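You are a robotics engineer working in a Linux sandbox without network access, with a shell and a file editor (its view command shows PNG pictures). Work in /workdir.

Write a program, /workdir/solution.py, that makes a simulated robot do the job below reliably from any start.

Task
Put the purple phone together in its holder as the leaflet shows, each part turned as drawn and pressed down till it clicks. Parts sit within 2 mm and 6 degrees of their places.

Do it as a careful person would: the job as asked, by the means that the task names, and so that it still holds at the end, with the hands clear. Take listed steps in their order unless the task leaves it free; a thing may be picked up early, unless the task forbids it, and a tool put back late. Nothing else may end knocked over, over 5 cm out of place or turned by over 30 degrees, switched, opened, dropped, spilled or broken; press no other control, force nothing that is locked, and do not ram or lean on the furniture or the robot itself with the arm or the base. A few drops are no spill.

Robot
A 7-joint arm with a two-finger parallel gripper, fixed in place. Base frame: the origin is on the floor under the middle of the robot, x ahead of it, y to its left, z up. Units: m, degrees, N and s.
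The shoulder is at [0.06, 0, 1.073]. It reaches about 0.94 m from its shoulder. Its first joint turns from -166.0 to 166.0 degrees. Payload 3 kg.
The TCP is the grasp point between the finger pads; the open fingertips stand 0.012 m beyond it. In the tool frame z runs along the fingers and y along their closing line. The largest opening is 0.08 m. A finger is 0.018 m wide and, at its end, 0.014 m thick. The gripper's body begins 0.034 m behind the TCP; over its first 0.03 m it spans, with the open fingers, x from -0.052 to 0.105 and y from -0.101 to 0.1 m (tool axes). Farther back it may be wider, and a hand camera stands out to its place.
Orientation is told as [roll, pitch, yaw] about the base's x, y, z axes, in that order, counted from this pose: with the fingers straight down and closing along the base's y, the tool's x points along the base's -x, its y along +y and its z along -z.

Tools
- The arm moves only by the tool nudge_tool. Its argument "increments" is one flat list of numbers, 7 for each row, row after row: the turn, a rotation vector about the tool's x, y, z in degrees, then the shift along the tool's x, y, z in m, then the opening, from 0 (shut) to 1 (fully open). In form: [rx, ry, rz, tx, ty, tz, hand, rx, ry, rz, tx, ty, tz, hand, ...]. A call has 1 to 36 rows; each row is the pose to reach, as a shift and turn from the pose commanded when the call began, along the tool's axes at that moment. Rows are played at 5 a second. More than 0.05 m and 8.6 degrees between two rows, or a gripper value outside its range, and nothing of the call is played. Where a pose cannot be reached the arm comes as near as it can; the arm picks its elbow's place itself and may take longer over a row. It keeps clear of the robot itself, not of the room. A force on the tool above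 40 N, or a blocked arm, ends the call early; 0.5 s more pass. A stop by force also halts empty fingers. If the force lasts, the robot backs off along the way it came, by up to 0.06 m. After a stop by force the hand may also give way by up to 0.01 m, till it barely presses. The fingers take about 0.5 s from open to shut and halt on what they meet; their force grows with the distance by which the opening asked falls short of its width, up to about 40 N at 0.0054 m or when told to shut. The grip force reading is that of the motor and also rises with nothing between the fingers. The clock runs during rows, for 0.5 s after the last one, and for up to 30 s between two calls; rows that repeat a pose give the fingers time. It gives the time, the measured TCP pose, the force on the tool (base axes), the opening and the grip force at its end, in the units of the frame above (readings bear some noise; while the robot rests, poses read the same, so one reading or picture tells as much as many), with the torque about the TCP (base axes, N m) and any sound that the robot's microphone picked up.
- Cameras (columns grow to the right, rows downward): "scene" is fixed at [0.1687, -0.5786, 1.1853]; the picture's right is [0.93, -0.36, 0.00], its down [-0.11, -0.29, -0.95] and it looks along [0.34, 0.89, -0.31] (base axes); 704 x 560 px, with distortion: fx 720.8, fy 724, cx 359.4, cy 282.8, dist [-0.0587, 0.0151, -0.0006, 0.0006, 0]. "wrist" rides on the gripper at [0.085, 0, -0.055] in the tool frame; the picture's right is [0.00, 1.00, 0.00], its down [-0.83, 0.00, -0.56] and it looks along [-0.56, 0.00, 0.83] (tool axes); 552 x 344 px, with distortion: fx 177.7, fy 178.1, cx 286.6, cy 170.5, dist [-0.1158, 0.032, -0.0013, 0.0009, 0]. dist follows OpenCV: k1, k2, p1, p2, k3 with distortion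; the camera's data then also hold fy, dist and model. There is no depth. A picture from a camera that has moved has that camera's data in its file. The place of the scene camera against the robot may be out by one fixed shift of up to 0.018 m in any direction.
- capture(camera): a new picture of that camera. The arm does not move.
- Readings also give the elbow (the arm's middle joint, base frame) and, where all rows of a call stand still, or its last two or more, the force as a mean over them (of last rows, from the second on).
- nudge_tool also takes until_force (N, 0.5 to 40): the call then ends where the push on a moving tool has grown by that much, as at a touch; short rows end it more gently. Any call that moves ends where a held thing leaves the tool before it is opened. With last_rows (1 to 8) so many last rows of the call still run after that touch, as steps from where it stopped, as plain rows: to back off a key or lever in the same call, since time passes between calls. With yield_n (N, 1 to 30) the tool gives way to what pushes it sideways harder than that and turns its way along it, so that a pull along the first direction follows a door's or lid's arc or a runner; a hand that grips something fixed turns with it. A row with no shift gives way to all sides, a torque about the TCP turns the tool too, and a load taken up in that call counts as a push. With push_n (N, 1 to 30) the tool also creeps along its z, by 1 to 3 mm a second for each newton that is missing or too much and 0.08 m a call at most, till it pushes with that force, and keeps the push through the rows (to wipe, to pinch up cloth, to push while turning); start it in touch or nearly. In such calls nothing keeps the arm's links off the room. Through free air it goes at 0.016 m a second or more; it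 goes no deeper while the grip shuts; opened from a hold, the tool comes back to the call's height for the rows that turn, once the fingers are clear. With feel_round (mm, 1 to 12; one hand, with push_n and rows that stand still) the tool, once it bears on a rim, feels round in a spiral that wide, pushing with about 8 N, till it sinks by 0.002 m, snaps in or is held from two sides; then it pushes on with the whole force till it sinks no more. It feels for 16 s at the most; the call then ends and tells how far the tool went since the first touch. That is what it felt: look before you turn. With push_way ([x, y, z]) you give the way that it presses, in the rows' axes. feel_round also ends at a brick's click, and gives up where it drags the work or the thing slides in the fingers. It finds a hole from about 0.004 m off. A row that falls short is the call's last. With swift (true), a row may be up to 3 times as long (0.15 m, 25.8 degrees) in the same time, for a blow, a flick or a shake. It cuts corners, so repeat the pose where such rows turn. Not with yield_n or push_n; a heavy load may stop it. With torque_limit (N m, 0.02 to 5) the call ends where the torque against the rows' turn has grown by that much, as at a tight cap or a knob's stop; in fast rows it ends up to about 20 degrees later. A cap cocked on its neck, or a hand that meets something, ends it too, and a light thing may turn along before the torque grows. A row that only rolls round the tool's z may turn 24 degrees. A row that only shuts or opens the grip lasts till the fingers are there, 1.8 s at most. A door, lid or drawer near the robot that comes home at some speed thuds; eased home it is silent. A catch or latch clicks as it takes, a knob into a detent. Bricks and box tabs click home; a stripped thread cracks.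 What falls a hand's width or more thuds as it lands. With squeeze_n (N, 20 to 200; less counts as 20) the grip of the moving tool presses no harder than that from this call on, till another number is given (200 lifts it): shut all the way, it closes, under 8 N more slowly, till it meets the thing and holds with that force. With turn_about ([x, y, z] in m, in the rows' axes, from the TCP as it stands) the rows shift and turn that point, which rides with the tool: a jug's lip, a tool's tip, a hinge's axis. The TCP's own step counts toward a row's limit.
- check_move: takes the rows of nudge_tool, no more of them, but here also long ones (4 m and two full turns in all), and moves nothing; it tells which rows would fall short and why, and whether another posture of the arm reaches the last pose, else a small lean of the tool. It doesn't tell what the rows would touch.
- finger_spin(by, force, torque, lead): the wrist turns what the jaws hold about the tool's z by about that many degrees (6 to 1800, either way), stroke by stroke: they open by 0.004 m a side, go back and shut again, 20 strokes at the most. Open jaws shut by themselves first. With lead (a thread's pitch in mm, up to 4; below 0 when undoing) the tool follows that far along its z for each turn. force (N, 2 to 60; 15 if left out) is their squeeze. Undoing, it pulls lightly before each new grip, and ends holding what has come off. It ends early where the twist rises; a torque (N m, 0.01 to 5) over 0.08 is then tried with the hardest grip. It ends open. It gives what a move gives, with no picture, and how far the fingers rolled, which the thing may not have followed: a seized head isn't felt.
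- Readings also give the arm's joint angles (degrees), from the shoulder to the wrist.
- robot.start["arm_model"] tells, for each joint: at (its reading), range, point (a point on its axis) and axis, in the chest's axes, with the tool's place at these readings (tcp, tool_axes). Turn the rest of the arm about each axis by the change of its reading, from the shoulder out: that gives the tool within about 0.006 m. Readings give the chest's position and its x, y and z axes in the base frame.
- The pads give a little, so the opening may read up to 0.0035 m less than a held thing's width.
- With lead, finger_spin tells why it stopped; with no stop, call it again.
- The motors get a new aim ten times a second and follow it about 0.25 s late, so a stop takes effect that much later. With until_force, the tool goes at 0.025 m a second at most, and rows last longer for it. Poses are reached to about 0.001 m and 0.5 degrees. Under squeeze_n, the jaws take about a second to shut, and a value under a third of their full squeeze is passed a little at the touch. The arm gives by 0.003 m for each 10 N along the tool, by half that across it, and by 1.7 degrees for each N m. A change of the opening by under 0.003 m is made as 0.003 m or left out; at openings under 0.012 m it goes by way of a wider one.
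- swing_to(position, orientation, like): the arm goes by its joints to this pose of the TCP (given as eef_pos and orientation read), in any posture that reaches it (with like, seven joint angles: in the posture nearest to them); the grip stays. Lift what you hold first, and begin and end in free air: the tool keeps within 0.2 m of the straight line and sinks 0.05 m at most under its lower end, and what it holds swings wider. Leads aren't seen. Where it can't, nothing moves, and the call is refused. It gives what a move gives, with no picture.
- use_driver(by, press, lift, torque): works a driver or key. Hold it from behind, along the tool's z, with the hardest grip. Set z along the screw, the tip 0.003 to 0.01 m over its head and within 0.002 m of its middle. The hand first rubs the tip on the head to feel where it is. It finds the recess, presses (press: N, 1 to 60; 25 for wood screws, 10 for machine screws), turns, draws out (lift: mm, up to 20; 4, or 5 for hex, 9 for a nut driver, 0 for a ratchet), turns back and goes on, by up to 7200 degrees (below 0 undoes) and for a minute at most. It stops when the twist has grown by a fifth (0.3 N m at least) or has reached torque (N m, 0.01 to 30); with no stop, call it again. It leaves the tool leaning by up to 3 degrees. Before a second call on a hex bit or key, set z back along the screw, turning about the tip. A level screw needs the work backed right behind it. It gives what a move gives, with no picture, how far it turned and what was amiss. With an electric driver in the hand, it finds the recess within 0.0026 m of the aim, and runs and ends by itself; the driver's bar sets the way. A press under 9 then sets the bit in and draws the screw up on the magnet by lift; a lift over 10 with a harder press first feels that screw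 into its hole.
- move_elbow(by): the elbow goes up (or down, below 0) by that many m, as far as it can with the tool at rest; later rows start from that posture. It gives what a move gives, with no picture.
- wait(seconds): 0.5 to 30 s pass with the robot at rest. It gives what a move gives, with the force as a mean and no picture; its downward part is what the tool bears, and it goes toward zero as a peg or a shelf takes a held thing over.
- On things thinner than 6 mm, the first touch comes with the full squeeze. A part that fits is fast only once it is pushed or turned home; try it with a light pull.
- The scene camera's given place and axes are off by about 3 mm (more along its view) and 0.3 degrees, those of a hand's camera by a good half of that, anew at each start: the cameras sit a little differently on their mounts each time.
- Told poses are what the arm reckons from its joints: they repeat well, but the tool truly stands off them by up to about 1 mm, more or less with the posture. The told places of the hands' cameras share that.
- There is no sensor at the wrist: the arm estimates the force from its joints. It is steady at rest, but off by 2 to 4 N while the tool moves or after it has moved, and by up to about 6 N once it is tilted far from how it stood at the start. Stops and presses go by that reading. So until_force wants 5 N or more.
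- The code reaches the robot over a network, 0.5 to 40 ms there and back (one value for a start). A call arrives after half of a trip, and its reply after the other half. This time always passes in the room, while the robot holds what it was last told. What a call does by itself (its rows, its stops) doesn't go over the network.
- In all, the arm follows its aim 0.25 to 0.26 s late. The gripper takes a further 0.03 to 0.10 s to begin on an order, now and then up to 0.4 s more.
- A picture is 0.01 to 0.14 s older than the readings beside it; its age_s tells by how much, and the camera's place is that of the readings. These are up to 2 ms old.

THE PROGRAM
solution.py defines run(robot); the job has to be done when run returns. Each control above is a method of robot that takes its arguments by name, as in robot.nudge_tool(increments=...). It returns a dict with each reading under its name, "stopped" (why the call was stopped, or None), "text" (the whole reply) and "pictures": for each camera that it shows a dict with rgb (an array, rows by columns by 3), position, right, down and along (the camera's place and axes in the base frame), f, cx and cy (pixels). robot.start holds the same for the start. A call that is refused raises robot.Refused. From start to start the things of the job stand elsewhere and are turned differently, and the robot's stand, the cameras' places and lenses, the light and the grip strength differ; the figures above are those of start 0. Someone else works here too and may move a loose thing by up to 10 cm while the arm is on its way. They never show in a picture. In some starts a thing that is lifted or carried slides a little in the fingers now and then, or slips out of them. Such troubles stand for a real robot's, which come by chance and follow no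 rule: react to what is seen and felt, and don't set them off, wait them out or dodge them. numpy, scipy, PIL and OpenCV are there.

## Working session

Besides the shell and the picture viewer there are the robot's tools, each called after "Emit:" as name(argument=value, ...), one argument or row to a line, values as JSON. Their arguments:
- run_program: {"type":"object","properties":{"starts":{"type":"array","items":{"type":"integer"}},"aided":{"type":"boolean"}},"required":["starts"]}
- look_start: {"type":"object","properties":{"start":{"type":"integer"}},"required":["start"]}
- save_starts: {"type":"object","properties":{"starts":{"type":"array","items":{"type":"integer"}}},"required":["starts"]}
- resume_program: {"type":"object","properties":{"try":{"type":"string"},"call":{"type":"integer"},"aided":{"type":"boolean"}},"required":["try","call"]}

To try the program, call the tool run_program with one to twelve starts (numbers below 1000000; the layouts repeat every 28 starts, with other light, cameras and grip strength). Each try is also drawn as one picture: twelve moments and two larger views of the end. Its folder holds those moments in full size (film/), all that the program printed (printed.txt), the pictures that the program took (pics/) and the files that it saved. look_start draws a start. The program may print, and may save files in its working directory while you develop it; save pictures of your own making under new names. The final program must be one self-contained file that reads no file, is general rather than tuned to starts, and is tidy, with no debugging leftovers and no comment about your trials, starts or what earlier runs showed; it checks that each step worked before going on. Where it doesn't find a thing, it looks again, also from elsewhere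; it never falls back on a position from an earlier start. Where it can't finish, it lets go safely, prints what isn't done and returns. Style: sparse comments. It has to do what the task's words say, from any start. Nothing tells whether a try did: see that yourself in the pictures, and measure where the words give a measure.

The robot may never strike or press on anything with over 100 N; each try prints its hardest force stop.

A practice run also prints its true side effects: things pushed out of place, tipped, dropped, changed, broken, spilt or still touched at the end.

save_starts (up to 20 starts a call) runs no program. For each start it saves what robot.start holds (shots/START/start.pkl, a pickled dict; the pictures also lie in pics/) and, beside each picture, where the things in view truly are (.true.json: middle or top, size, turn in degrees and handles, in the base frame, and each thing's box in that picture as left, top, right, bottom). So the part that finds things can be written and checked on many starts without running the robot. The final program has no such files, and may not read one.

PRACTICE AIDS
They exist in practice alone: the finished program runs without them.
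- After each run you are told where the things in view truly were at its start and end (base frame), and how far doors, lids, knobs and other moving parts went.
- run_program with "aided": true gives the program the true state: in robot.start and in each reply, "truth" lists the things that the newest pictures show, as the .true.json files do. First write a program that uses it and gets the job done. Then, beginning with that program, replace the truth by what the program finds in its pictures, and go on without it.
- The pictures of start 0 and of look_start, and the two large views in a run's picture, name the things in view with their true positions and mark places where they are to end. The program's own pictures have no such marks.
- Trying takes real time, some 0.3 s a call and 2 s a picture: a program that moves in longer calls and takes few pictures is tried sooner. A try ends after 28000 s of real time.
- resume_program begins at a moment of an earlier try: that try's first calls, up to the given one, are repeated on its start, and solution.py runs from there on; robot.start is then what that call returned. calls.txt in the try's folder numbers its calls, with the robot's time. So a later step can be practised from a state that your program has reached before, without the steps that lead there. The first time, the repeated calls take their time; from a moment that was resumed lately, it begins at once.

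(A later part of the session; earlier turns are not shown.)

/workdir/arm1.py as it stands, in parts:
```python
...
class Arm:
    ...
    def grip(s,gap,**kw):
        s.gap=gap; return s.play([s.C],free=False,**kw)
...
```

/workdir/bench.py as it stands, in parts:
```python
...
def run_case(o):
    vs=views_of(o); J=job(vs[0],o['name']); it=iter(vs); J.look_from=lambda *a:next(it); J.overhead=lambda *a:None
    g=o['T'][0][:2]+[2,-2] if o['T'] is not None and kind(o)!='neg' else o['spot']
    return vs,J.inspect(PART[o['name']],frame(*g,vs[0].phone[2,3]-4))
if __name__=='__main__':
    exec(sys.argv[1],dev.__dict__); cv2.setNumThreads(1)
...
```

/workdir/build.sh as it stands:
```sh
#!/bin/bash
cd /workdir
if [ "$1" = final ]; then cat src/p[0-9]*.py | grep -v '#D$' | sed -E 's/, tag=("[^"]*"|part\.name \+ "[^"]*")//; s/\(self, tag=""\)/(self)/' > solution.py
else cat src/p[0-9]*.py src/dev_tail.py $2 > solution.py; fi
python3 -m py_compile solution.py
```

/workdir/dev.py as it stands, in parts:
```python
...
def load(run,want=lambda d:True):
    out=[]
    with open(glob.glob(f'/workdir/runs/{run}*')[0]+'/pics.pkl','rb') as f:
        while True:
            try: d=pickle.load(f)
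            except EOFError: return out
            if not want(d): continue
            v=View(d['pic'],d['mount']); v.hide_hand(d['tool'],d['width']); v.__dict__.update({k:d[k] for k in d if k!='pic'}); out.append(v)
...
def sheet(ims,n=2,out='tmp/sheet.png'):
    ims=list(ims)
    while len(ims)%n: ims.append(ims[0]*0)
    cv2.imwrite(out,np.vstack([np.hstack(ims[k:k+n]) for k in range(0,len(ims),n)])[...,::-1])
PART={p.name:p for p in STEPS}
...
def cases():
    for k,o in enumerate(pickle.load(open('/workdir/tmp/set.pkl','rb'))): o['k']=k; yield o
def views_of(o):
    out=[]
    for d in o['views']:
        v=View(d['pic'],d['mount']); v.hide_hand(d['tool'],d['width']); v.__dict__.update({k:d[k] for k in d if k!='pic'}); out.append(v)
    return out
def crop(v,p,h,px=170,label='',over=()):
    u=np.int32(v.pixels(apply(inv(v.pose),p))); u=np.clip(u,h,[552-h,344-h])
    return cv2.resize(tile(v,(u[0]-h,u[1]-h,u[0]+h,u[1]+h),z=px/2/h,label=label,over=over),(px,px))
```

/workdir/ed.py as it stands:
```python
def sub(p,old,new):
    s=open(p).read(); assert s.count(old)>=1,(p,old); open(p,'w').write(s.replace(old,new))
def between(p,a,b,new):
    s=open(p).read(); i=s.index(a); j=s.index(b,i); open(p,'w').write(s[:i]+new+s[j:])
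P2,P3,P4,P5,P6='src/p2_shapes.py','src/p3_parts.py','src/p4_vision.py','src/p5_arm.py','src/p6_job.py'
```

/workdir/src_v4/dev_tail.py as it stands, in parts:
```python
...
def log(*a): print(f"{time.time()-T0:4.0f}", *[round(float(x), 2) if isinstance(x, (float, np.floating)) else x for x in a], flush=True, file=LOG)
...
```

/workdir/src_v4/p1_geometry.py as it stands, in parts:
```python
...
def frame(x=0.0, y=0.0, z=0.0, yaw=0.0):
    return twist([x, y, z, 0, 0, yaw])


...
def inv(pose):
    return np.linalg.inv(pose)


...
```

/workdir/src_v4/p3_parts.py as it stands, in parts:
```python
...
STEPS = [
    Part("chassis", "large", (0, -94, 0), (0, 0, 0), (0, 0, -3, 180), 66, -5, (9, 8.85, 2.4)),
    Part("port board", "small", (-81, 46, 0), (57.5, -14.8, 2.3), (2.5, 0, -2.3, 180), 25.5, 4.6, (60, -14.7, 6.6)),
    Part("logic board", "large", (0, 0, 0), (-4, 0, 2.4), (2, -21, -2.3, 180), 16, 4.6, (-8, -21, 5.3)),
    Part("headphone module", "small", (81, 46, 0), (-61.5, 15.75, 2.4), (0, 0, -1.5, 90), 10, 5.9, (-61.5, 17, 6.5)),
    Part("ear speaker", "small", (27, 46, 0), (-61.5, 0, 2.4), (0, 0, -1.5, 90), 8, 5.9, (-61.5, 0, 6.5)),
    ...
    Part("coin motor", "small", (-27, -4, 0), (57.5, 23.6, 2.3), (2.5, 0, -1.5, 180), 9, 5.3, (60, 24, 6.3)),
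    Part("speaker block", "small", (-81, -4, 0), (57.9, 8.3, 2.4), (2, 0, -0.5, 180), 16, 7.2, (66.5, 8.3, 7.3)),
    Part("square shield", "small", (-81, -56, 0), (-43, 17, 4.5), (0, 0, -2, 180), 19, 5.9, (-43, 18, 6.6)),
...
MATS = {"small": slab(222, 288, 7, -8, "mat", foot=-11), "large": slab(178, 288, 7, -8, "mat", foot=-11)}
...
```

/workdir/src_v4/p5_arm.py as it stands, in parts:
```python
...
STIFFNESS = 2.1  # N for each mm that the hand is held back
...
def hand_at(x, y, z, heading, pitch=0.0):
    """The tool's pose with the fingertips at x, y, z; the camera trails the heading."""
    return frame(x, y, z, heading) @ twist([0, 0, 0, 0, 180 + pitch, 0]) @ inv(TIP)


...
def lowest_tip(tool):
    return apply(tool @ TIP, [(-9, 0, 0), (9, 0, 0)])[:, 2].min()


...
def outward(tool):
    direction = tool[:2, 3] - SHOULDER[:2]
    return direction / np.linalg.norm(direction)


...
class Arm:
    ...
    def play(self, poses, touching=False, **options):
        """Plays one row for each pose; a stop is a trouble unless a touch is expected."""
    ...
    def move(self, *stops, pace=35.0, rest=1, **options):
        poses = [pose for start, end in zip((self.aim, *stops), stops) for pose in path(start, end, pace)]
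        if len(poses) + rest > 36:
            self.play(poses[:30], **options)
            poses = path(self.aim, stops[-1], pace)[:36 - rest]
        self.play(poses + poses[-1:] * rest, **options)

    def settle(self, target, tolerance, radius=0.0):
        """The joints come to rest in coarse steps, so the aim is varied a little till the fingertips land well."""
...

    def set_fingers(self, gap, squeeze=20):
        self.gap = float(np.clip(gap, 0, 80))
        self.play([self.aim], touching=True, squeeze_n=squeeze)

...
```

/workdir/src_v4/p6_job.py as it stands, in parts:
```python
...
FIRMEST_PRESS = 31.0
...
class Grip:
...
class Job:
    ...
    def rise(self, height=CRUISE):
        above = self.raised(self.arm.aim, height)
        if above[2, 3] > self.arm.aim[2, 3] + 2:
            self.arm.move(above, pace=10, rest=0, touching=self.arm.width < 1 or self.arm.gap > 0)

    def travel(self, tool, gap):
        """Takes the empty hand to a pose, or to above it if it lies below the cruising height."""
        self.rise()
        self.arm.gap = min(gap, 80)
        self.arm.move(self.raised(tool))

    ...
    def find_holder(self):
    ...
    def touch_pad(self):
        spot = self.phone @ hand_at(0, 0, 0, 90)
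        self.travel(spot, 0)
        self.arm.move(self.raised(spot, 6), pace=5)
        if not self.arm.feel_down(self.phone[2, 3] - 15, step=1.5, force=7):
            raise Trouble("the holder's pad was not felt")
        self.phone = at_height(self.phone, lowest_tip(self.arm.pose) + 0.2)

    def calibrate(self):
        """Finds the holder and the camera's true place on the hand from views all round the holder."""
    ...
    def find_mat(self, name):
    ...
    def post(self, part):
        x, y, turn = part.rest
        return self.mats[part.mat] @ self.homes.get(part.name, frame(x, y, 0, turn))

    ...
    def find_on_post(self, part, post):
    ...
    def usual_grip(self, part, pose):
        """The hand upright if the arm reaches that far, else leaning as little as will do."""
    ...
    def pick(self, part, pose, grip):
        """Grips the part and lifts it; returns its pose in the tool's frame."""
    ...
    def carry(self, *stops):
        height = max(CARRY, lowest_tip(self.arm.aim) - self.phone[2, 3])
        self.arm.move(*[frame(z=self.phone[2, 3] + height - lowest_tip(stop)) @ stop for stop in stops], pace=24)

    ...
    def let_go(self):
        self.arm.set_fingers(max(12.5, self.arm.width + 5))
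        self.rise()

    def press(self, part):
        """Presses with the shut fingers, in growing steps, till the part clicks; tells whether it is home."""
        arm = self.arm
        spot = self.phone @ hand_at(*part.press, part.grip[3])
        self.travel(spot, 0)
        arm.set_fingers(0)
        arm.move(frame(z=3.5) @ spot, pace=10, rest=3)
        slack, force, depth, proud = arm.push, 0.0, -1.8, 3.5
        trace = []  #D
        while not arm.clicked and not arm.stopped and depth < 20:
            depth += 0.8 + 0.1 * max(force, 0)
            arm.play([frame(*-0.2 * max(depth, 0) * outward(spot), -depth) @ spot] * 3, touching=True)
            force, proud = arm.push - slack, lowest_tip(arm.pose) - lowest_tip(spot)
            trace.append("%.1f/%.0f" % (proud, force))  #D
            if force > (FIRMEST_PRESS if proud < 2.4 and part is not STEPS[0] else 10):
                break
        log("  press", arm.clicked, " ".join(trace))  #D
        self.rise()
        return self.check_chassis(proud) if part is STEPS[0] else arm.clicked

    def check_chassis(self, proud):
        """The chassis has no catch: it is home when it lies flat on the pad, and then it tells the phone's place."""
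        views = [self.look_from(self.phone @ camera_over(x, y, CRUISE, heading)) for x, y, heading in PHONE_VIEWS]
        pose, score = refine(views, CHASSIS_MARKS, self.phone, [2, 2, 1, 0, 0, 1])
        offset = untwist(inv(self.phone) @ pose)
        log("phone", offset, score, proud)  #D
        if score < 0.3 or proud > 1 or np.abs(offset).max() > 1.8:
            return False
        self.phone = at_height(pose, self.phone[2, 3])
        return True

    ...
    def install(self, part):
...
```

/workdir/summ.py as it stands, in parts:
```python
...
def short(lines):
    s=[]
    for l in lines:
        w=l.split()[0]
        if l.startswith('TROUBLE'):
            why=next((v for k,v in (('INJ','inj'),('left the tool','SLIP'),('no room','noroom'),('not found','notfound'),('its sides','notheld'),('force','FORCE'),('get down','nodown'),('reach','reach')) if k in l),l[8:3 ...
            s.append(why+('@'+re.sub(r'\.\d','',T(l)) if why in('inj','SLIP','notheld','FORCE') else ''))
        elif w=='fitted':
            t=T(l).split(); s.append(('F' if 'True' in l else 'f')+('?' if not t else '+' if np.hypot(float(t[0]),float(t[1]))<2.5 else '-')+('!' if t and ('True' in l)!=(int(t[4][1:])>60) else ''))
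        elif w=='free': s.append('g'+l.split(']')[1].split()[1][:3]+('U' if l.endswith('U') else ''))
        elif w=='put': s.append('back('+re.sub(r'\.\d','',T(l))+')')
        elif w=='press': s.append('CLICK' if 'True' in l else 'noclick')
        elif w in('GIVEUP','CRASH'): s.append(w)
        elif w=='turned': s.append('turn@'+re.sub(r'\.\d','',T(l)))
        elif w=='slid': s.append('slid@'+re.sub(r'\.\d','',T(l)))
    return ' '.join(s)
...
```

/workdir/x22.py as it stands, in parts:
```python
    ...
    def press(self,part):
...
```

Emit:
run_program(
  starts=[57,59,61,63,65,41],
  aided=true,
)

```text
start 57: the program ran to its end; ended at 265 s after 197 calls; force stops 0; side effects: none; picture: runs/049_start57/film.png
truly, at the start (base frame, m): phone chassis middle [0.473, 0.526, 0.755], turned -95.0 degrees; logic board middle [0.567, 0.517, 0.753], turned -95.0 degrees; port board middle [0.652, 0.13, 0.753], turned -86.0 degrees; selfie camera middle [0.656, 0.076, 0.753], turned -86.0 degrees; ear speaker middle [0.66, 0.022, 0.753], turned -86.0 degrees; headphone module middle [0.665, -0.032, 0.753], turned -86.0 degrees; speaker block middle [0.602, 0.126, 0.754], turned -86.0 degrees; coin motor middle [0.606, 0.072, 0.753], turned -86.0 degrees; wide camera middle [0.611, 0.018, 0.753], turned -86.0 degrees; zoom camera middle [0.615, -0.036, 0.753], turned -86.0 degrees; square shield middle [0.55, 0.122, 0.752], turned -86.0 degrees; long shield middle [0.555, 0.068, 0.752], turned -86.0 degrees; micro sim middle [0.559, 0.014, 0.751], turned -86.0 degrees; memory card middle [0.563, -0.04, 0.751], turned -86.0 degrees; link board middle [0.498, 0.118, 0.752], turned -86.0 degrees; pouch battery middle [0.716, 0.108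, 0.753], turned -86.0 degrees
truly, at the end (base frame, m): phone chassis middle [0.625, 0.31, 0.758], turned -90.0 degrees; logic board middle [0.567, 0.517, 0.753], turned -95.0 degrees; port board middle [0.611, 0.252, 0.758], turned -90.0 degrees; selfie camera middle [0.656, 0.076, 0.753], turned -86.0 degrees; ear speaker middle [0.66, 0.022, 0.753], turned -86.0 degrees; headphone module middle [0.665, -0.032, 0.753], turned -86.0 degrees; speaker block middle [0.634, 0.252, 0.759], turned -90.0 degrees; wide camera middle [0.611, 0.018, 0.753], turned -86.0 degrees; zoom camera middle [0.615, -0.036, 0.753], turned -86.0 degrees; square shield middle [0.55, 0.122, 0.752], turned -86.0 degrees; long shield middle [0.555, 0.068, 0.752], turned -86.0 degrees; micro sim middle [0.559, 0.014, 0.751], turned -86.0 degrees; memory card middle [0.563, -0.04, 0.751], turned -86.0 degrees; link board middle [0.498, 0.118, 0.752], turned -86.0 degrees; pouch battery middle [0.716, 0.108, 0.753], turned -86.0 degrees; charging coil middle [0.724, 0.0, 0.752], turned -86.0 degrees

start 59: the program ran to its end; ended at 292 s after 218 calls; force stops 1, the hardest at 40 N; side effects: none; picture: runs/049_start59/film.png
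truly, at the start (base frame, m): phone chassis middle [0.499, 0.538, 0.755], turned -88.0 degrees; logic board middle [0.593, 0.541, 0.753], turned -88.0 degrees; port board middle [0.621, 0.145, 0.753], turned -97.0 degrees; selfie camera middle [0.615, 0.092, 0.753], turned -97.0 degrees; ear speaker middle [0.609, 0.038, 0.753], turned -97.0 degrees; headphone module middle [0.603, -0.016, 0.753], turned -97.0 degrees; speaker block middle [0.572, 0.151, 0.754], turned -97.0 degrees; coin motor middle [0.565, 0.097, 0.753], turned -97.0 degrees; wide camera middle [0.559, 0.044, 0.753], turned -97.0 degrees; zoom camera middle [0.553, -0.01, 0.753], turned -97.0 degrees; square shield middle [0.52, 0.157, 0.752], turned -97.0 degrees; long shield middle [0.514, 0.103, 0.752], turned -97.0 degrees; micro sim middle [0.508, 0.05, 0.751], turned -97.0 degrees; memory card middle [0.502, -0.004, 0.751], turned -97.0 degrees; link board middle [0.468, 0.163, 0.752], turned -97.0 degrees; pouch battery middle [0.68, 0.112, 0.753], turned -97.0 degrees
truly, at the end (base frame, m): phone chassis middle [0.625, 0.31, 0.758], turned -90.0 degrees; logic board middle [0.593, 0.541, 0.753], turned -88.0 degrees; port board middle [0.611, 0.252, 0.758], turned -90.0 degrees; speaker block middle [0.634, 0.252, 0.759], turned -90.0 degrees; square shield middle [0.52, 0.157, 0.752], turned -97.0 degrees; long shield middle [0.514, 0.103, 0.752], turned -97.0 degrees; micro sim middle [0.508, 0.05, 0.751], turned -97.0 degrees; memory card middle [0.502, -0.004, 0.751], turned -97.0 degrees; link board middle [0.468, 0.163, 0.752], turned -97.0 degrees; pouch battery middle [0.68, 0.112, 0.753], turned -97.0 degrees; antenna cover middle [0.462, 0.109, 0.754], turned -7.0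 degrees; back shell middle [0.689, 0.544, 0.754], turned -88.0 degrees; camera bezel middle [0.456, 0.056, 0.752], turned -7.0 degrees; large parts rest middle [0.591, 0.541, 0.748], turned -88.0 degrees; phone leaflet middle [0.909, 0.242, 0.873], turned -105.0 degrees; small parts rest middle [0.566, 0.07, 0.748], turned -97.0 degrees

start 61: the program ran to its end; ended at 236 s after 194 calls; force stops 1, the hardest at 40 N; side effects: none; picture: runs/049_start61/film.png
truly, at the start (base frame, m): phone chassis middle [0.05, 0.674, 0.755], turned -32.0 degrees; logic board middle [0.099, 0.754, 0.753], turned -32.0 degrees; port board middle [0.353, 0.502, 0.753], turned -45.0 degrees; selfie camera middle [0.39, 0.463, 0.753], turned -45.0 degrees; ear speaker middle [0.428, 0.425, 0.753], turned -45.0 degrees; headphone module middle [0.466, 0.386, 0.753], turned -45.0 degrees; speaker block middle [0.317, 0.467, 0.754], turned -45.0 degrees; coin motor middle [0.355, 0.428, 0.753], turned -45.0 degrees; wide camera middle [0.393, 0.39, 0.753], turned -45.0 degrees; zoom camera middle [0.431, 0.351, 0.753], turned -45.0 degrees; square shield middle [0.28, 0.43, 0.752], turned -45.0 degrees; long shield middle [0.318, 0.392, 0.752], turned -45.0 degrees; micro sim middle [0.356, 0.353, 0.751], turned -45.0 degrees; memory card middle [0.394, 0.315, 0.751], turned -45.0 degrees; link board middle [0.243, 0.394, 0.752], turned -45.0 degrees; pouch battery middle [0.416, 0.526, 0.753], turned -45.0 degrees
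truly, at the end (base frame, m): phone chassis middle [0.258, 0.626, 0.758], turned -45.0 degrees; logic board middle [0.099, 0.754, 0.753], turned -32.0 degrees; port board middle [0.289, 0.575, 0.758], turned -46.0 degrees; selfie camera middle [0.39, 0.463, 0.753], turned -45.0 degrees; ear speaker middle [0.428, 0.425, 0.753], turned -45.0 degrees; headphone module middle [0.466, 0.386, 0.753], turned -45.0 degrees; speaker block middle [0.305, 0.591, 0.759], turned -46.0 degrees; coin motor middle [0.316, 0.602, 0.758], turned -48.0 degrees; wide camera middle [0.393, 0.39, 0.753], turned -45.0 degrees; zoom camera middle [0.431, 0.351, 0.753], turned -45.0 degrees; square shield middle [0.28, 0.43, 0.752], turned -45.0 degrees; long shield middle [0.318, 0.392, 0.752], turned -45.0 degrees; micro sim middle [0.356, 0.353, 0.751], turned -45.0 degrees; memory card middle [0.394, 0.315, 0.751], turned -45.0 degrees; link board middle [0.243, 0.394, 0.752], turned -45.0 degrees; pouch battery middle [0.416, 0.526, 0.753], turned -45.0 degrees

start 63: the program ran to its end; ended at 283 s after 225 calls; force stops 0; side effects: none; picture: runs/049_start63/film.png
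truly, at the start (base frame, m): phone chassis middle [0.062, 0.706, 0.755], turned -50.0 degrees; logic board middle [0.134, 0.766, 0.753], turned -50.0 degrees; port board middle [0.439, 0.504, 0.753], turned -47.0 degrees; selfie camera middle [0.476, 0.464, 0.753], turned -47.0 degrees; ear speaker middle [0.513, 0.424, 0.753], turned -47.0 degrees; headphone module middle [0.549, 0.385, 0.753], turned -47.0 degrees; speaker block middle [0.403, 0.47, 0.754], turned -47.0 degrees; coin motor middle [0.439, 0.43, 0.753], turned -47.0 degrees; wide camera middle [0.476, 0.39, 0.753], turned -47.0 degrees; zoom camera middle [0.513, 0.351, 0.753], turned -47.0 degrees; square shield middle [0.365, 0.434, 0.752], turned -47.0 degrees; long shield middle [0.401, 0.395, 0.752], turned -47.0 degrees; micro sim middle [0.438, 0.355, 0.751], turned -47.0 degrees; memory card middle [0.475, 0.315, 0.751], turned -47.0 degrees; link board middle [0.326, 0.399, 0.752], turned -47.0 degrees; pouch battery middle [0.503, 0.526, 0.753], turned -47.0 degrees
truly, at the end (base frame, m): phone chassis middle [0.329, 0.626, 0.758], turned -45.0 degrees; logic board middle [0.134, 0.766, 0.753], turned -50.0 degrees; port board middle [0.359, 0.575, 0.758], turned -44.0 degrees; selfie camera middle [0.476, 0.464, 0.753], turned -47.0 degrees; ear speaker middle [0.513, 0.424, 0.753], turned -47.0 degrees; headphone module middle [0.549, 0.385, 0.753], turned -47.0 degrees; speaker block middle [0.376, 0.591, 0.759], turned -45.0 degrees; coin motor middle [0.387, 0.602, 0.758], turned -44.0 degrees; wide camera middle [0.476, 0.39, 0.753], turned -47.0 degrees; zoom camera middle [0.513, 0.351, 0.753], turned -47.0 degrees; square shield middle [0.365, 0.434, 0.752], turned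 -47.0 degrees; long shield middle [0.401, 0.395, 0.752], turned -47.0 degrees; micro sim middle [0.438, 0.355, 0.751], turned -47.0 degrees; memory card middle [0.475, 0.315, 0.751], turned -47.0 degrees; link board middle [0.326, 0.399, 0.752], turned -47.0 degrees; pouch battery middle [0.503, 0.526, 0.753], turned -47.0 degrees

start 65: the program ran to its end; ended at 289 s after 215 calls; force stops 0; side effects: none; picture: runs/049_start65/film.png
truly, at the start (base frame, m): phone chassis middle [0.009, 0.674, 0.755], turned -46.0 degrees; logic board middle [0.077, 0.739, 0.753], turned -46.0 degrees; port board middle [0.374, 0.49, 0.753], turned -50.0 degrees; selfie camera middle [0.409, 0.449, 0.753], turned -50.0 degrees; ear speaker middle [0.444, 0.408, 0.753], turned -50.0 degrees; headphone module middle [0.479, 0.367, 0.753], turned -50.0 degrees; speaker block middle [0.336, 0.458, 0.754], turned -50.0 degrees; coin motor middle [0.371, 0.416, 0.753], turned -50.0 degrees; wide camera middle [0.406, 0.375, 0.753], turned -50.0 degrees; zoom camera middle [0.441, 0.334, 0.753], turned -50.0 degrees; square shield middle [0.297, 0.424, 0.752], turned -50.0 degrees; long shield middle [0.332, 0.383, 0.752], turned -50.0 degrees; micro sim middle [0.367, 0.342, 0.751], turned -50.0 degrees; memory card middle [0.402, 0.301, 0.751], turned -50.0 degrees; link board middle [0.257, 0.39, 0.752], turned -50.0 degrees; pouch battery middle [0.439, 0.51, 0.753], turned -50.0 degrees
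truly, at the end (base frame, m): phone chassis middle [0.259, 0.626, 0.758], turned -45.0 degrees; logic board middle [0.077, 0.739, 0.753], turned -46.0 degrees; port board middle [0.289, 0.575, 0.758], turned -45.0 degrees; selfie camera middle [0.409, 0.449, 0.753], turned -50.0 degrees; ear speaker middle [0.444, 0.408, 0.753], turned -50.0 degrees; headphone module middle [0.479, 0.367, 0.753], turned -50.0 degrees; speaker block middle [0.306, 0.591, 0.759], turned -45.0 degrees; coin motor middle [0.316, 0.602, 0.758], turned -51.0 degrees; wide camera middle [0.406, 0.375, 0.753], turned -50.0 degrees; zoom camera middle [0.441, 0.334, 0.753], turned -50.0 degrees; square shield middle [0.297, 0.424, 0.752], turned -50.0 degrees; long shield middle [0.332, 0.383, 0.752], turned -50.0 degrees; micro sim middle [0.367, 0.342, 0.751], turned -50.0 degrees; memory card middle [0.402, 0.301, 0.751], turned -50.0 degrees; link board middle [0.257, 0.39, 0.752], turned -50.0 degrees; pouch battery middle [0.439, 0.51, 0.753], turned -50.0 degrees

start 41: the program ran to its end; ended at 242 s after 188 calls; force stops 0; side effects: none; picture: runs/049_start41/film.png
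truly, at the start (base frame, m): phone chassis middle [0.519, 0.583, 0.755], turned -96.0 degrees; logic board middle [0.612, 0.574, 0.753], turned -96.0 degrees; port board middle [0.669, 0.198, 0.753], turned -91.0 degrees; selfie camera middle [0.668, 0.144, 0.753], turned -91.0 degrees; ear speaker middle [0.667, 0.09, 0.753], turned -91.0 degrees; headphone module middle [0.666, 0.036, 0.753], turned -91.0 degrees; speaker block middle [0.619, 0.199, 0.754], turned -91.0 degrees; coin motor middle [0.618, 0.145, 0.753], turned -91.0 degrees; wide camera middle [0.617, 0.091, 0.753], turned -91.0 degrees; zoom camera middle [0.616, 0.037, 0.753], turned -91.0 degrees; square shield middle [0.567, 0.2, 0.752], turned -91.0 degrees; long shield middle [0.566, 0.146, 0.752], turned -91.0 degrees; micro sim middle [0.565, 0.092, 0.751], turned -91.0 degrees; memory card middle [0.564, 0.038, 0.751], turned -91.0 degrees; link board middle [0.515, 0.201, 0.752], turned -91.0 degrees; pouch battery middle [0.73, 0.17, 0.753], turned -91.0 degrees
truly, at the end (base frame, m): phone chassis middle [0.675, 0.36, 0.758], turned -90.0 degrees; logic board middle [0.612, 0.574, 0.753], turned -96.0 degrees; port board middle [0.661, 0.302, 0.758], turned -89.0 degrees; selfie camera middle [0.668, 0.144, 0.753], turned -91.0 degrees; ear speaker middle [0.667, 0.09, 0.753], turned -91.0 degrees; headphone module middle [0.666, 0.036, 0.753], turned -91.0 degrees; speaker block middle [0.684, 0.302, 0.759], turned -90.0 degrees; coin motor middle [0.699, 0.302, 0.758], turned -94.0 degrees; wide camera middle [0.617, 0.091, 0.753], turned -91.0 degrees; zoom camera middle [0.616, 0.037, 0.753], turned -91.0 degrees; square shield middle [0.567, 0.2, 0.752], turned -91.0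 degrees; long shield middle [0.566, 0.146, 0.752], turned -91.0 degrees; micro sim middle [0.565, 0.092, 0.751], turned -91.0 degrees; memory card middle [0.564, 0.038, 0.751], turned -91.0 degrees; link board middle [0.515, 0.201, 0.752], turned -91.0 degrees; pouch battery middle [0.73, 0.171, 0.753], turned -91.0 degrees
```

```bash
cd /workdir; grep -H TRIAL runs/049*/log.txt | sed 's/runs.049_//; s/.log.txt//' | cut -c1-200
```

```text
start41: 166 TRIAL 0 1.6/-1 0.7/-0 0.7/0 0.6/1 0.6/2 -0.6/3C True
start41: 167 TRIAL   T<-1.2 0.2 2.3 y-0 t0>
start57: 167 TRIAL 0 1.0/0 1.1/-0 1.1/-0 0.7/1 0.7/2 -0.3/3C True
start57: 168 TRIAL   T<-0.4 1.8 2.5 y0 t0>
start59: 179 TRIAL 0 1.2/-0 1.3/-0 0.7/1 0.7/2 0.7/2 -0.5/5CS True
start59: 179 TRIAL   T<-0.3 0.8 1.5 y0 t0>
start61: 143 TRIAL 0 1.4/-0 0.5/1 0.5/1 0.3/3 0.3/3 -0.4/2 -0.2/3S False
start61: 144 TRIAL   T<-0.1 0.8 3.3 y-1 t0>
start61: 149 TRIAL 1 1.2/-1 0.7/0 0.7/0 0.6/2 0.6/2 -0.4/4C True
start61: 150 TRIAL   T<-0.8 0.1 2.3 y-1 t0>
start63: 166 TRIAL 0 1.8/1 0.6/1 0.6/1 -0.2/1 -0.2/1 -0.3/2 wait -0.3/3 -0.1/2 -0.1/2 False
start63: 168 TRIAL   T<-1.0 0.5 4.6 y-0 t0>
start63: 173 TRIAL 1 1.5/-1 0.4/-1 0.4/-1 0.0/1 0.0/1 -0.1/2 -1.3/3C True
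start63: 174 TRIAL   T<-1.0 0.5 3.6 y-0 t0>
start65: 195 TRIAL 0 1.0/-1 1.0/-1 0.7/1 0.6/1 0.6/2 -0.5/2C True
start65: 197 TRIAL   T<1.1 1.1 1.9 y-0 t0>
```

```bash
cd /workdir; ls runs/048_start61; grep -rhoE "hardest at [0-9]+ N" runs --include=*.txt --include=*.json | sort | uniq -c; grep -rhoE "passed its limit at [0-9.]+ N" runs --include=*.txt | sort | uniq -c | sort -k6 -n | tail; grep -n "limit" runs/048_start61/calls.txt | head -3 | cut -c1-300; tail -2 runs/048_start61/calls.txt | cut -c1-300
```

```text
calls.txt
film
film.png
log.txt
pics
pics.pkl
printed.txt
solution.py
    141 hardest at 40 N
    101 passed its limit at 40 N
      8 passed its limit at 41 N
      4 passed its limit at 42 N
      3 passed its limit at 43 N
      2 passed its limit at 44 N
      1 passed its limit at 45 N
      4 passed its limit at 46 N
      2 passed its limit at 47 N
      1 passed its limit at 49 N
920 1135.2 s nudge_tool
921 1137.0 s nudge_tool
```

```bash
cd /workdir; cat > x23.py <<'E'

def exp(self):
    arm=self.arm; P={p.name:p for p in STEPS}
    self.find_holder(); self.touch_pad(); self.calibrate()
    for name in MATS: self.find_mat(name)
    self.install(P["chassis"]); self.left.remove(P["chassis"])
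    part=P["speaker block"]; self.left.remove(part); self.left.insert(0,part)
    pose=self.find_on_post(part,self.post(part))
    def trials(tag,base,V,reps):
        res={k:[] for k in V}
        for rep in range(reps):
            for k,(x,y,h,p,g) in V.items():
                spot=base@hand_at(x+arm.dice.normal(0,.3),y+arm.dice.normal(0,.3),0,h,p); spot=frame(z=base[2,3]-lowest_tip(spot))@spot
                self.travel(spot,g); arm.set_fingers(g); arm.move(frame(z=2)@spot,pace=10,rest=3); slack=arm.push; tr=[]
                for depth in np.arange(1,4.6,.7):
                    arm.play([frame(*-0.2*depth*outward(spot),-depth)@spot]*3,touching=True)
                    tr.append("%.1f/%.0f"%(lowest_tip(arm.pose)-lowest_tip(spot),arm.push-slack))
                    if arm.stopped: tr.append("STOP"); break
                log("trial",tag,k," ".join(tr)); res[k].append(int(bool(arm.stopped))); self.rise(12)
        log("TRIAL",tag,res)
    trials("post",pose@frame(z=4.9),{"base":(2,0,180,0,0)},6)
    pose=self.find_on_post(part,self.post(part)); held=self.pick(part,pose,Grip(self.usual_grip(part,pose),part.width))
    bay=self.phone@frame(9,8.85,2.4); tool=bay@frame(z=1.5)@inv(held); self.carry(tool); arm.settle(tool,.4); self.let_go()
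    V={"base":(2,0,180,0,0),"half":(8.6,0,180,0,0),"one":(0,7,180,0,0),"h90":(0,0,90,0,0),"h135":(0,0,135,0,0),"open":(0,0,180,0,6)}
    trials("bay",bay@frame(z=4.9),V,7)
Job.run=exp
E
./build.sh dev x23.py
```

```text
(no output)
```

Emit:
run_program(
  starts=[61,59],
)

```text
start 61: the program ran to its end; ended at 739 s after 632 calls; force stops 14, the hardest at 40 N; side effects: none; picture: runs/050_start61/film.png
truly, at the start (base frame, m): phone chassis middle [0.05, 0.674, 0.755], turned -32.0 degrees; logic board middle [0.099, 0.754, 0.753], turned -32.0 degrees; port board middle [0.353, 0.502, 0.753], turned -45.0 degrees; selfie camera middle [0.39, 0.463, 0.753], turned -45.0 degrees; ear speaker middle [0.428, 0.425, 0.753], turned -45.0 degrees; headphone module middle [0.466, 0.386, 0.753], turned -45.0 degrees; speaker block middle [0.317, 0.467, 0.754], turned -45.0 degrees; coin motor middle [0.355, 0.428, 0.753], turned -45.0 degrees; wide camera middle [0.393, 0.39, 0.753], turned -45.0 degrees; zoom camera middle [0.431, 0.351, 0.753], turned -45.0 degrees; square shield middle [0.28, 0.43, 0.752], turned -45.0 degrees; long shield middle [0.318, 0.392, 0.752], turned -45.0 degrees; micro sim middle [0.356, 0.353, 0.751], turned -45.0 degrees; memory card middle [0.394, 0.315, 0.751], turned -45.0 degrees; link board middle [0.243, 0.394, 0.752], turned -45.0 degrees; pouch battery middle [0.416, 0.526, 0.753], turned -45.0 degrees
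truly, at the end (base frame, m): phone chassis middle [0.258, 0.626, 0.758], turned -45.0 degrees; logic board middle [0.099, 0.754, 0.753], turned -32.0 degrees; port board middle [0.353, 0.502, 0.753], turned -46.0 degrees; selfie camera middle [0.391, 0.464, 0.753], turned -46.0 degrees; ear speaker middle [0.428, 0.425, 0.753], turned -46.0 degrees; headphone module middle [0.466, 0.387, 0.753], turned -46.0 degrees; speaker block middle [0.271, 0.652, 0.76], turned -40.0 degrees; coin motor middle [0.355, 0.429, 0.753], turned -46.0 degrees; wide camera middle [0.393, 0.39, 0.753], turned -46.0 degrees; zoom camera middle [0.431, 0.352, 0.753], turned -46.0 degrees; square shield middle [0.28, 0.431, 0.752], turned -46.0 degrees; long shield middle [0.318, 0.392, 0.752], turned -46.0 degrees; micro sim middle [0.356, 0.354, 0.751], turned -46.0 degrees; memory card middle [0.394, 0.315, 0.751], turned -46.0 degrees; link board middle [0.243, 0.394, 0.752], turned -46.0 degrees; pouch battery middle [0.416, 0.526, 0.753], turned -46.0 degrees

start 59: the program ran to its end; ended at 695 s after 593 calls; force stops 19, the hardest at 40 N; side effects: none; picture: runs/050_start59/film.png
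truly, at the start (base frame, m): phone chassis middle [0.499, 0.538, 0.755], turned -88.0 degrees; logic board middle [0.593, 0.541, 0.753], turned -88.0 degrees; port board middle [0.621, 0.145, 0.753], turned -97.0 degrees; selfie camera middle [0.615, 0.092, 0.753], turned -97.0 degrees; ear speaker middle [0.609, 0.038, 0.753], turned -97.0 degrees; headphone module middle [0.603, -0.016, 0.753], turned -97.0 degrees; speaker block middle [0.572, 0.151, 0.754], turned -97.0 degrees; coin motor middle [0.565, 0.097, 0.753], turned -97.0 degrees; wide camera middle [0.559, 0.044, 0.753], turned -97.0 degrees; zoom camera middle [0.553, -0.01, 0.753], turned -97.0 degrees; square shield middle [0.52, 0.157, 0.752], turned -97.0 degrees; long shield middle [0.514, 0.103, 0.752], turned -97.0 degrees; micro sim middle [0.508, 0.05, 0.751], turned -97.0 degrees; memory card middle [0.502, -0.004, 0.751], turned -97.0 degrees; link board middle [0.468, 0.163, 0.752], turned -97.0 degrees; pouch battery middle [0.68, 0.112, 0.753], turned -97.0 degrees
truly, at the end (base frame, m): phone chassis middle [0.625, 0.31, 0.758], turned -90.0 degrees; logic board middle [0.593, 0.541, 0.753], turned -88.0 degrees; port board middle [0.621, 0.145, 0.753], turned -97.0 degrees; speaker block middle [0.646, 0.322, 0.759], turned -34.0 degrees; square shield middle [0.52, 0.157, 0.752], turned -97.0 degrees; long shield middle [0.514, 0.103, 0.752], turned -97.0 degrees; micro sim middle [0.508, 0.05, 0.751], turned -97.0 degrees; memory card middle [0.502, -0.004, 0.751], turned -97.0 degrees; link board middle [0.468, 0.163, 0.752], turned -97.0 degrees; pouch battery middle [0.68, 0.112, 0.753], turned -97.0 degrees; antenna cover middle [0.462, 0.109, 0.754], turned -7.0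 degrees; back shell middle [0.689, 0.544, 0.754], turned -88.0 degrees; camera bezel middle [0.456, 0.056, 0.752], turned -7.0 degrees; small parts rest middle [0.567, 0.07, 0.748], turned -97.0 degrees; large parts rest middle [0.591, 0.541, 0.748], turned -88.0 degrees; phone leaflet middle [0.909, 0.242, 0.873], turned -105.0 degrees
```

```bash
cd /workdir; grep -H "TRIAL\|CRASH" runs/050*/log.txt | sed 's/runs.050_//; s/.log.txt//' | cut -c1-300; grep -h "trial" runs/050_start61/log.txt | head -18
```

```text
start59: 116 TRIAL post {'base': [0, 0, 0, 0, 0, 0]}
start59: 271 TRIAL bay {'base': [0, 1, 0, 1, 0, 0, 0], 'half': [1, 1, 1, 0, 0, 0, 0], 'one': [1, 1, 1, 1, 0, 0, 0], 'h90': [1, 1, 1, 1, 0, 0, 0], 'h135': [1, 1, 1, 0, 0, 0, 0], 'open': [0, 1, 1, 0, 0, 0, 0]}
start61: 132 TRIAL post {'base': [0, 0, 0, 0, 0, 0]}
start61: 281 TRIAL bay {'base': [1, 1, 1, 0, 0, 0, 0], 'half': [1, 0, 0, 0, 0, 0, 0], 'one': [1, 1, 1, 0, 0, 0, 0], 'h90': [1, 1, 1, 0, 0, 0, 0], 'h135': [1, 1, 0, 0, 0, 0, 0], 'open': [1, 1, 0, 0, 0, 0, 0]}
 103 trial post base -0.4/-2 -0.4/-0 -0.4/3 -0.4/3 -0.4/5 -0.5/6
 109 trial post base -0.4/-1 -0.4/1 -0.4/4 -0.4/4 -0.4/6 -0.5/9
 114 trial post base -0.4/1 -0.4/2 -0.4/4 -0.4/7 -0.4/7 -0.5/9
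 120 trial post base -0.5/4 -0.5/4 -0.5/7 -0.5/9 -0.5/9 -0.6/11
 126 trial post base -0.5/2 -0.5/3 -0.5/6 -0.5/6 -0.5/9 -0.6/11
 131 trial post base -0.5/1 -0.5/2 -0.5/5 -0.5/5 -0.5/8 -0.6/10
 144 trial bay base -0.6/5 -0.6/6 -0.9/7 -0.5/8 STOP
 148 trial bay half -0.5/1 -0.6/2 -0.9/5 -0.9/5 -0.7/9 STOP
 151 trial bay one -0.6/1 -0.9/4 -0.8/1 STOP
 156 trial bay h90 -0.5/-0 -0.6/2 -0.9/6 -0.6/6 -0.5/8 STOP
 159 trial bay h135 -0.7/3 -1.0/4 -0.7/-0 STOP
 164 trial bay open -0.7/-2 -0.7/-3 -1.2/4 -1.0/6 STOP
 166 trial bay base -0.7/-1 -0.8/1 -0.6/5 STOP
 170 trial bay half -0.4/3 -0.5/2 -2.2/-1 -3.3/-1 -4.6/-1 -4.5/-1
 174 trial bay one -0.8/0 -1.0/3 -1.0/4 -1.0/6 -0.8/-0 STOP
 178 trial bay h90 -0.6/-0 -0.5/2 -0.7/3 -0.9/7 -0.6/-1 STOP
 182 trial bay h135 -0.3/-1 -0.7/2 -0.6/5 -0.7/7 -0.7/1 STOP
 187 trial bay open -0.5/0 -0.7/2 -0.6/3 -0.6/6 -1.0/6 -0.6/8 STOP
```

```bash
cd /workdir
python3 - <<'E'
from ed import *
sub(P3,"(66.5, 8.3, 7.3)","(59, 8.3, 7.3)")
between(P6,"    def press(self, part):","    def check_chassis",'''    def press(self, part):
        """Presses with the shut fingers till the part clicks; tells whether it is home."""
        spot = self.phone @ hand_at(*part.press, part.grip[3])
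        self.travel(spot, 0)
        self.arm.set_fingers(0)
        for wary in (True,) * 6 + (False,):
            if not self.arm.bear_down(spot, 5 if part is STEPS[0] else FIRMEST_PRESS, wary):
                break
        proud = lowest_tip(self.arm.pose) - lowest_tip(spot)
        self.rise()
        return self.check_chassis(proud) if part is STEPS[0] else self.arm.clicked

''')
sub(P5,"    def set_fingers(self","""    def bear_down(self, spot, firmest, wary):
        \"\"\"Presses in growing steps till a click; tells whether it left off because the thing gave way without one.

        A thing that lies loose at the bottom of its pocket may kick back if it is pressed further.
        \"\"\"
        self.move(frame(z=3.5) @ spot, pace=10, rest=3, touching=True)
        slack, force, depth, lag = self.push, 0.0, -1.8, 0.0
        trace = []  #D
        while not self.clicked and depth < 20:
            depth += 0.5 + 0.13 * max(force - 2, 0)
            self.play([frame(*-0.2 * max(depth, 0) * outward(spot), -depth) @ spot] * 3, touching=True)
            force, proud = self.push - slack, lowest_tip(self.pose) - lowest_tip(spot)
            trace.append("%.1f/%.0f" % (proud, force))  #D
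            if self.stopped or wary and lag > 0.8 and proud + depth < lag - 0.1:
                log("  press" if self.clicked else "  gave", self.clicked, " ".join(trace))  #D
                return not self.clicked
            lag = proud + depth
            if min(force, 1.5 * STIFFNESS * lag) > min(firmest, 10 if proud > 2.4 else firmest):
                break
        log("  press", self.clicked, " ".join(trace))  #D
        return False

    def set_fingers(self""")
E
grep -n "elif w in('GIVEUP'" summ.py; sed -i "s/elif w in('GIVEUP','CRASH'): s.append(w)/elif w in('GIVEUP','CRASH','gave'): s.append(w)\n        elif 'passed its limit' in l and w=='>>': s.append('40N')/" summ.py; python3 mk.py
```

```text
23:        elif w in('GIVEUP','CRASH'): s.append(w)
chassis {'up': 9, 'neg': 1}
port board {'up': 7, 'down': 2}
logic board {'neg': 10, 'up': 9}
headphone module {'down': 3, 'up': 4}
ear speaker {'side': 3, 'down': 1, 'up': 7}
selfie camera {'up': 5, 'side': 1}
coin motor {'up': 3, 'side': 3, 'neg': 9, 'down': 1}
speaker block {'up': 7, 'side': 2, 'down': 2}
square shield {'up': 9, 'neg': 31, 'side': 2, 'down': 1}
zoom camera {'down': 1, 'up': 4}
wide camera {'side': 2, 'down': 9, 'up': 5}
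memory card {'neg': 1, 'up': 16}
micro sim {'down': 4, 'up': 9}
long shield {'side': 1, 'up': 7, 'neg': 8}
link board {'neg': 8, 'up': 6, 'down': 3, 'side': 4}
pouch battery {'neg': 1, 'up': 5}
antenna cover {'?': 14}
charging coil {'?': 8}
back shell {'?': 11}
camera bezel {'?': 21}
280
```

```bash
cd /workdir; nproc; free -g | head -2; cat > hyp.py <<'E'
from bench import *
import multiprocessing as mp
def one(k):
    cv2.setNumThreads(1)
    o=C[k]; H=[]; orig=Job.locate; L=[]; dev.log=lambda *a:L.append(a)
    def locate(self,part,views,guess,ground,step):
        pose,sc=orig(self,part,views,guess,ground,step); a=L[-1]
        H.append(dict(att=[x.tumbled for x in PART[o['name']].attitudes].index(part.tumbled),pose=pose,sc=sc,ground=ground,L=a[6],F=a[8],S=a[10],buried=a[11],flat=a[12])); return pose,sc
    Job.locate=locate
    try: run_case(o)
    finally: Job.locate=orig
    return H
C=list(cases())
if __name__=='__main__':
    with mp.Pool(int(sys.argv[1])) as p: pickle.dump(p.map(one,range(len(C)),chunksize=2),open('tmp/hyp.pkl','wb'))
E
time OMP_NUM_THREADS=1 python3 hyp.py $(nproc)
```

```text
2
               total        used        free      shared  buff/cache   available
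Mem:               3           0           1           0           2           3
Still running in the background as job /tmp/bash_jobs.1000/20a1b05f15d9 (pid 9495).
```

```bash
cd /workdir; cat > t6.py <<'E'
from bench import *
H=pickle.load(open('tmp/hyp.pkl','rb')); ims=[]
for o in cases():
    if o['T'] is None and o['k']>214 or o['T'] is None and o['name']=='back shell':
        vs=views_of(o); p=PART[o['name']]; best=max(H[o['k']],key=lambda h:h['sc'],default=None)
        ims.append(crop(vs[0],np.r_[o['spot'],vs[0].phone[2,3]-8],int(min(25+p.size*1.3,150)),px=150,label=f"{o['k']} {p.name[:6]} {best and round(best['sc'],2)}"))
print(len(ims)); sheet(ims,8)
E
python3 t6.py
```

```text
15
```

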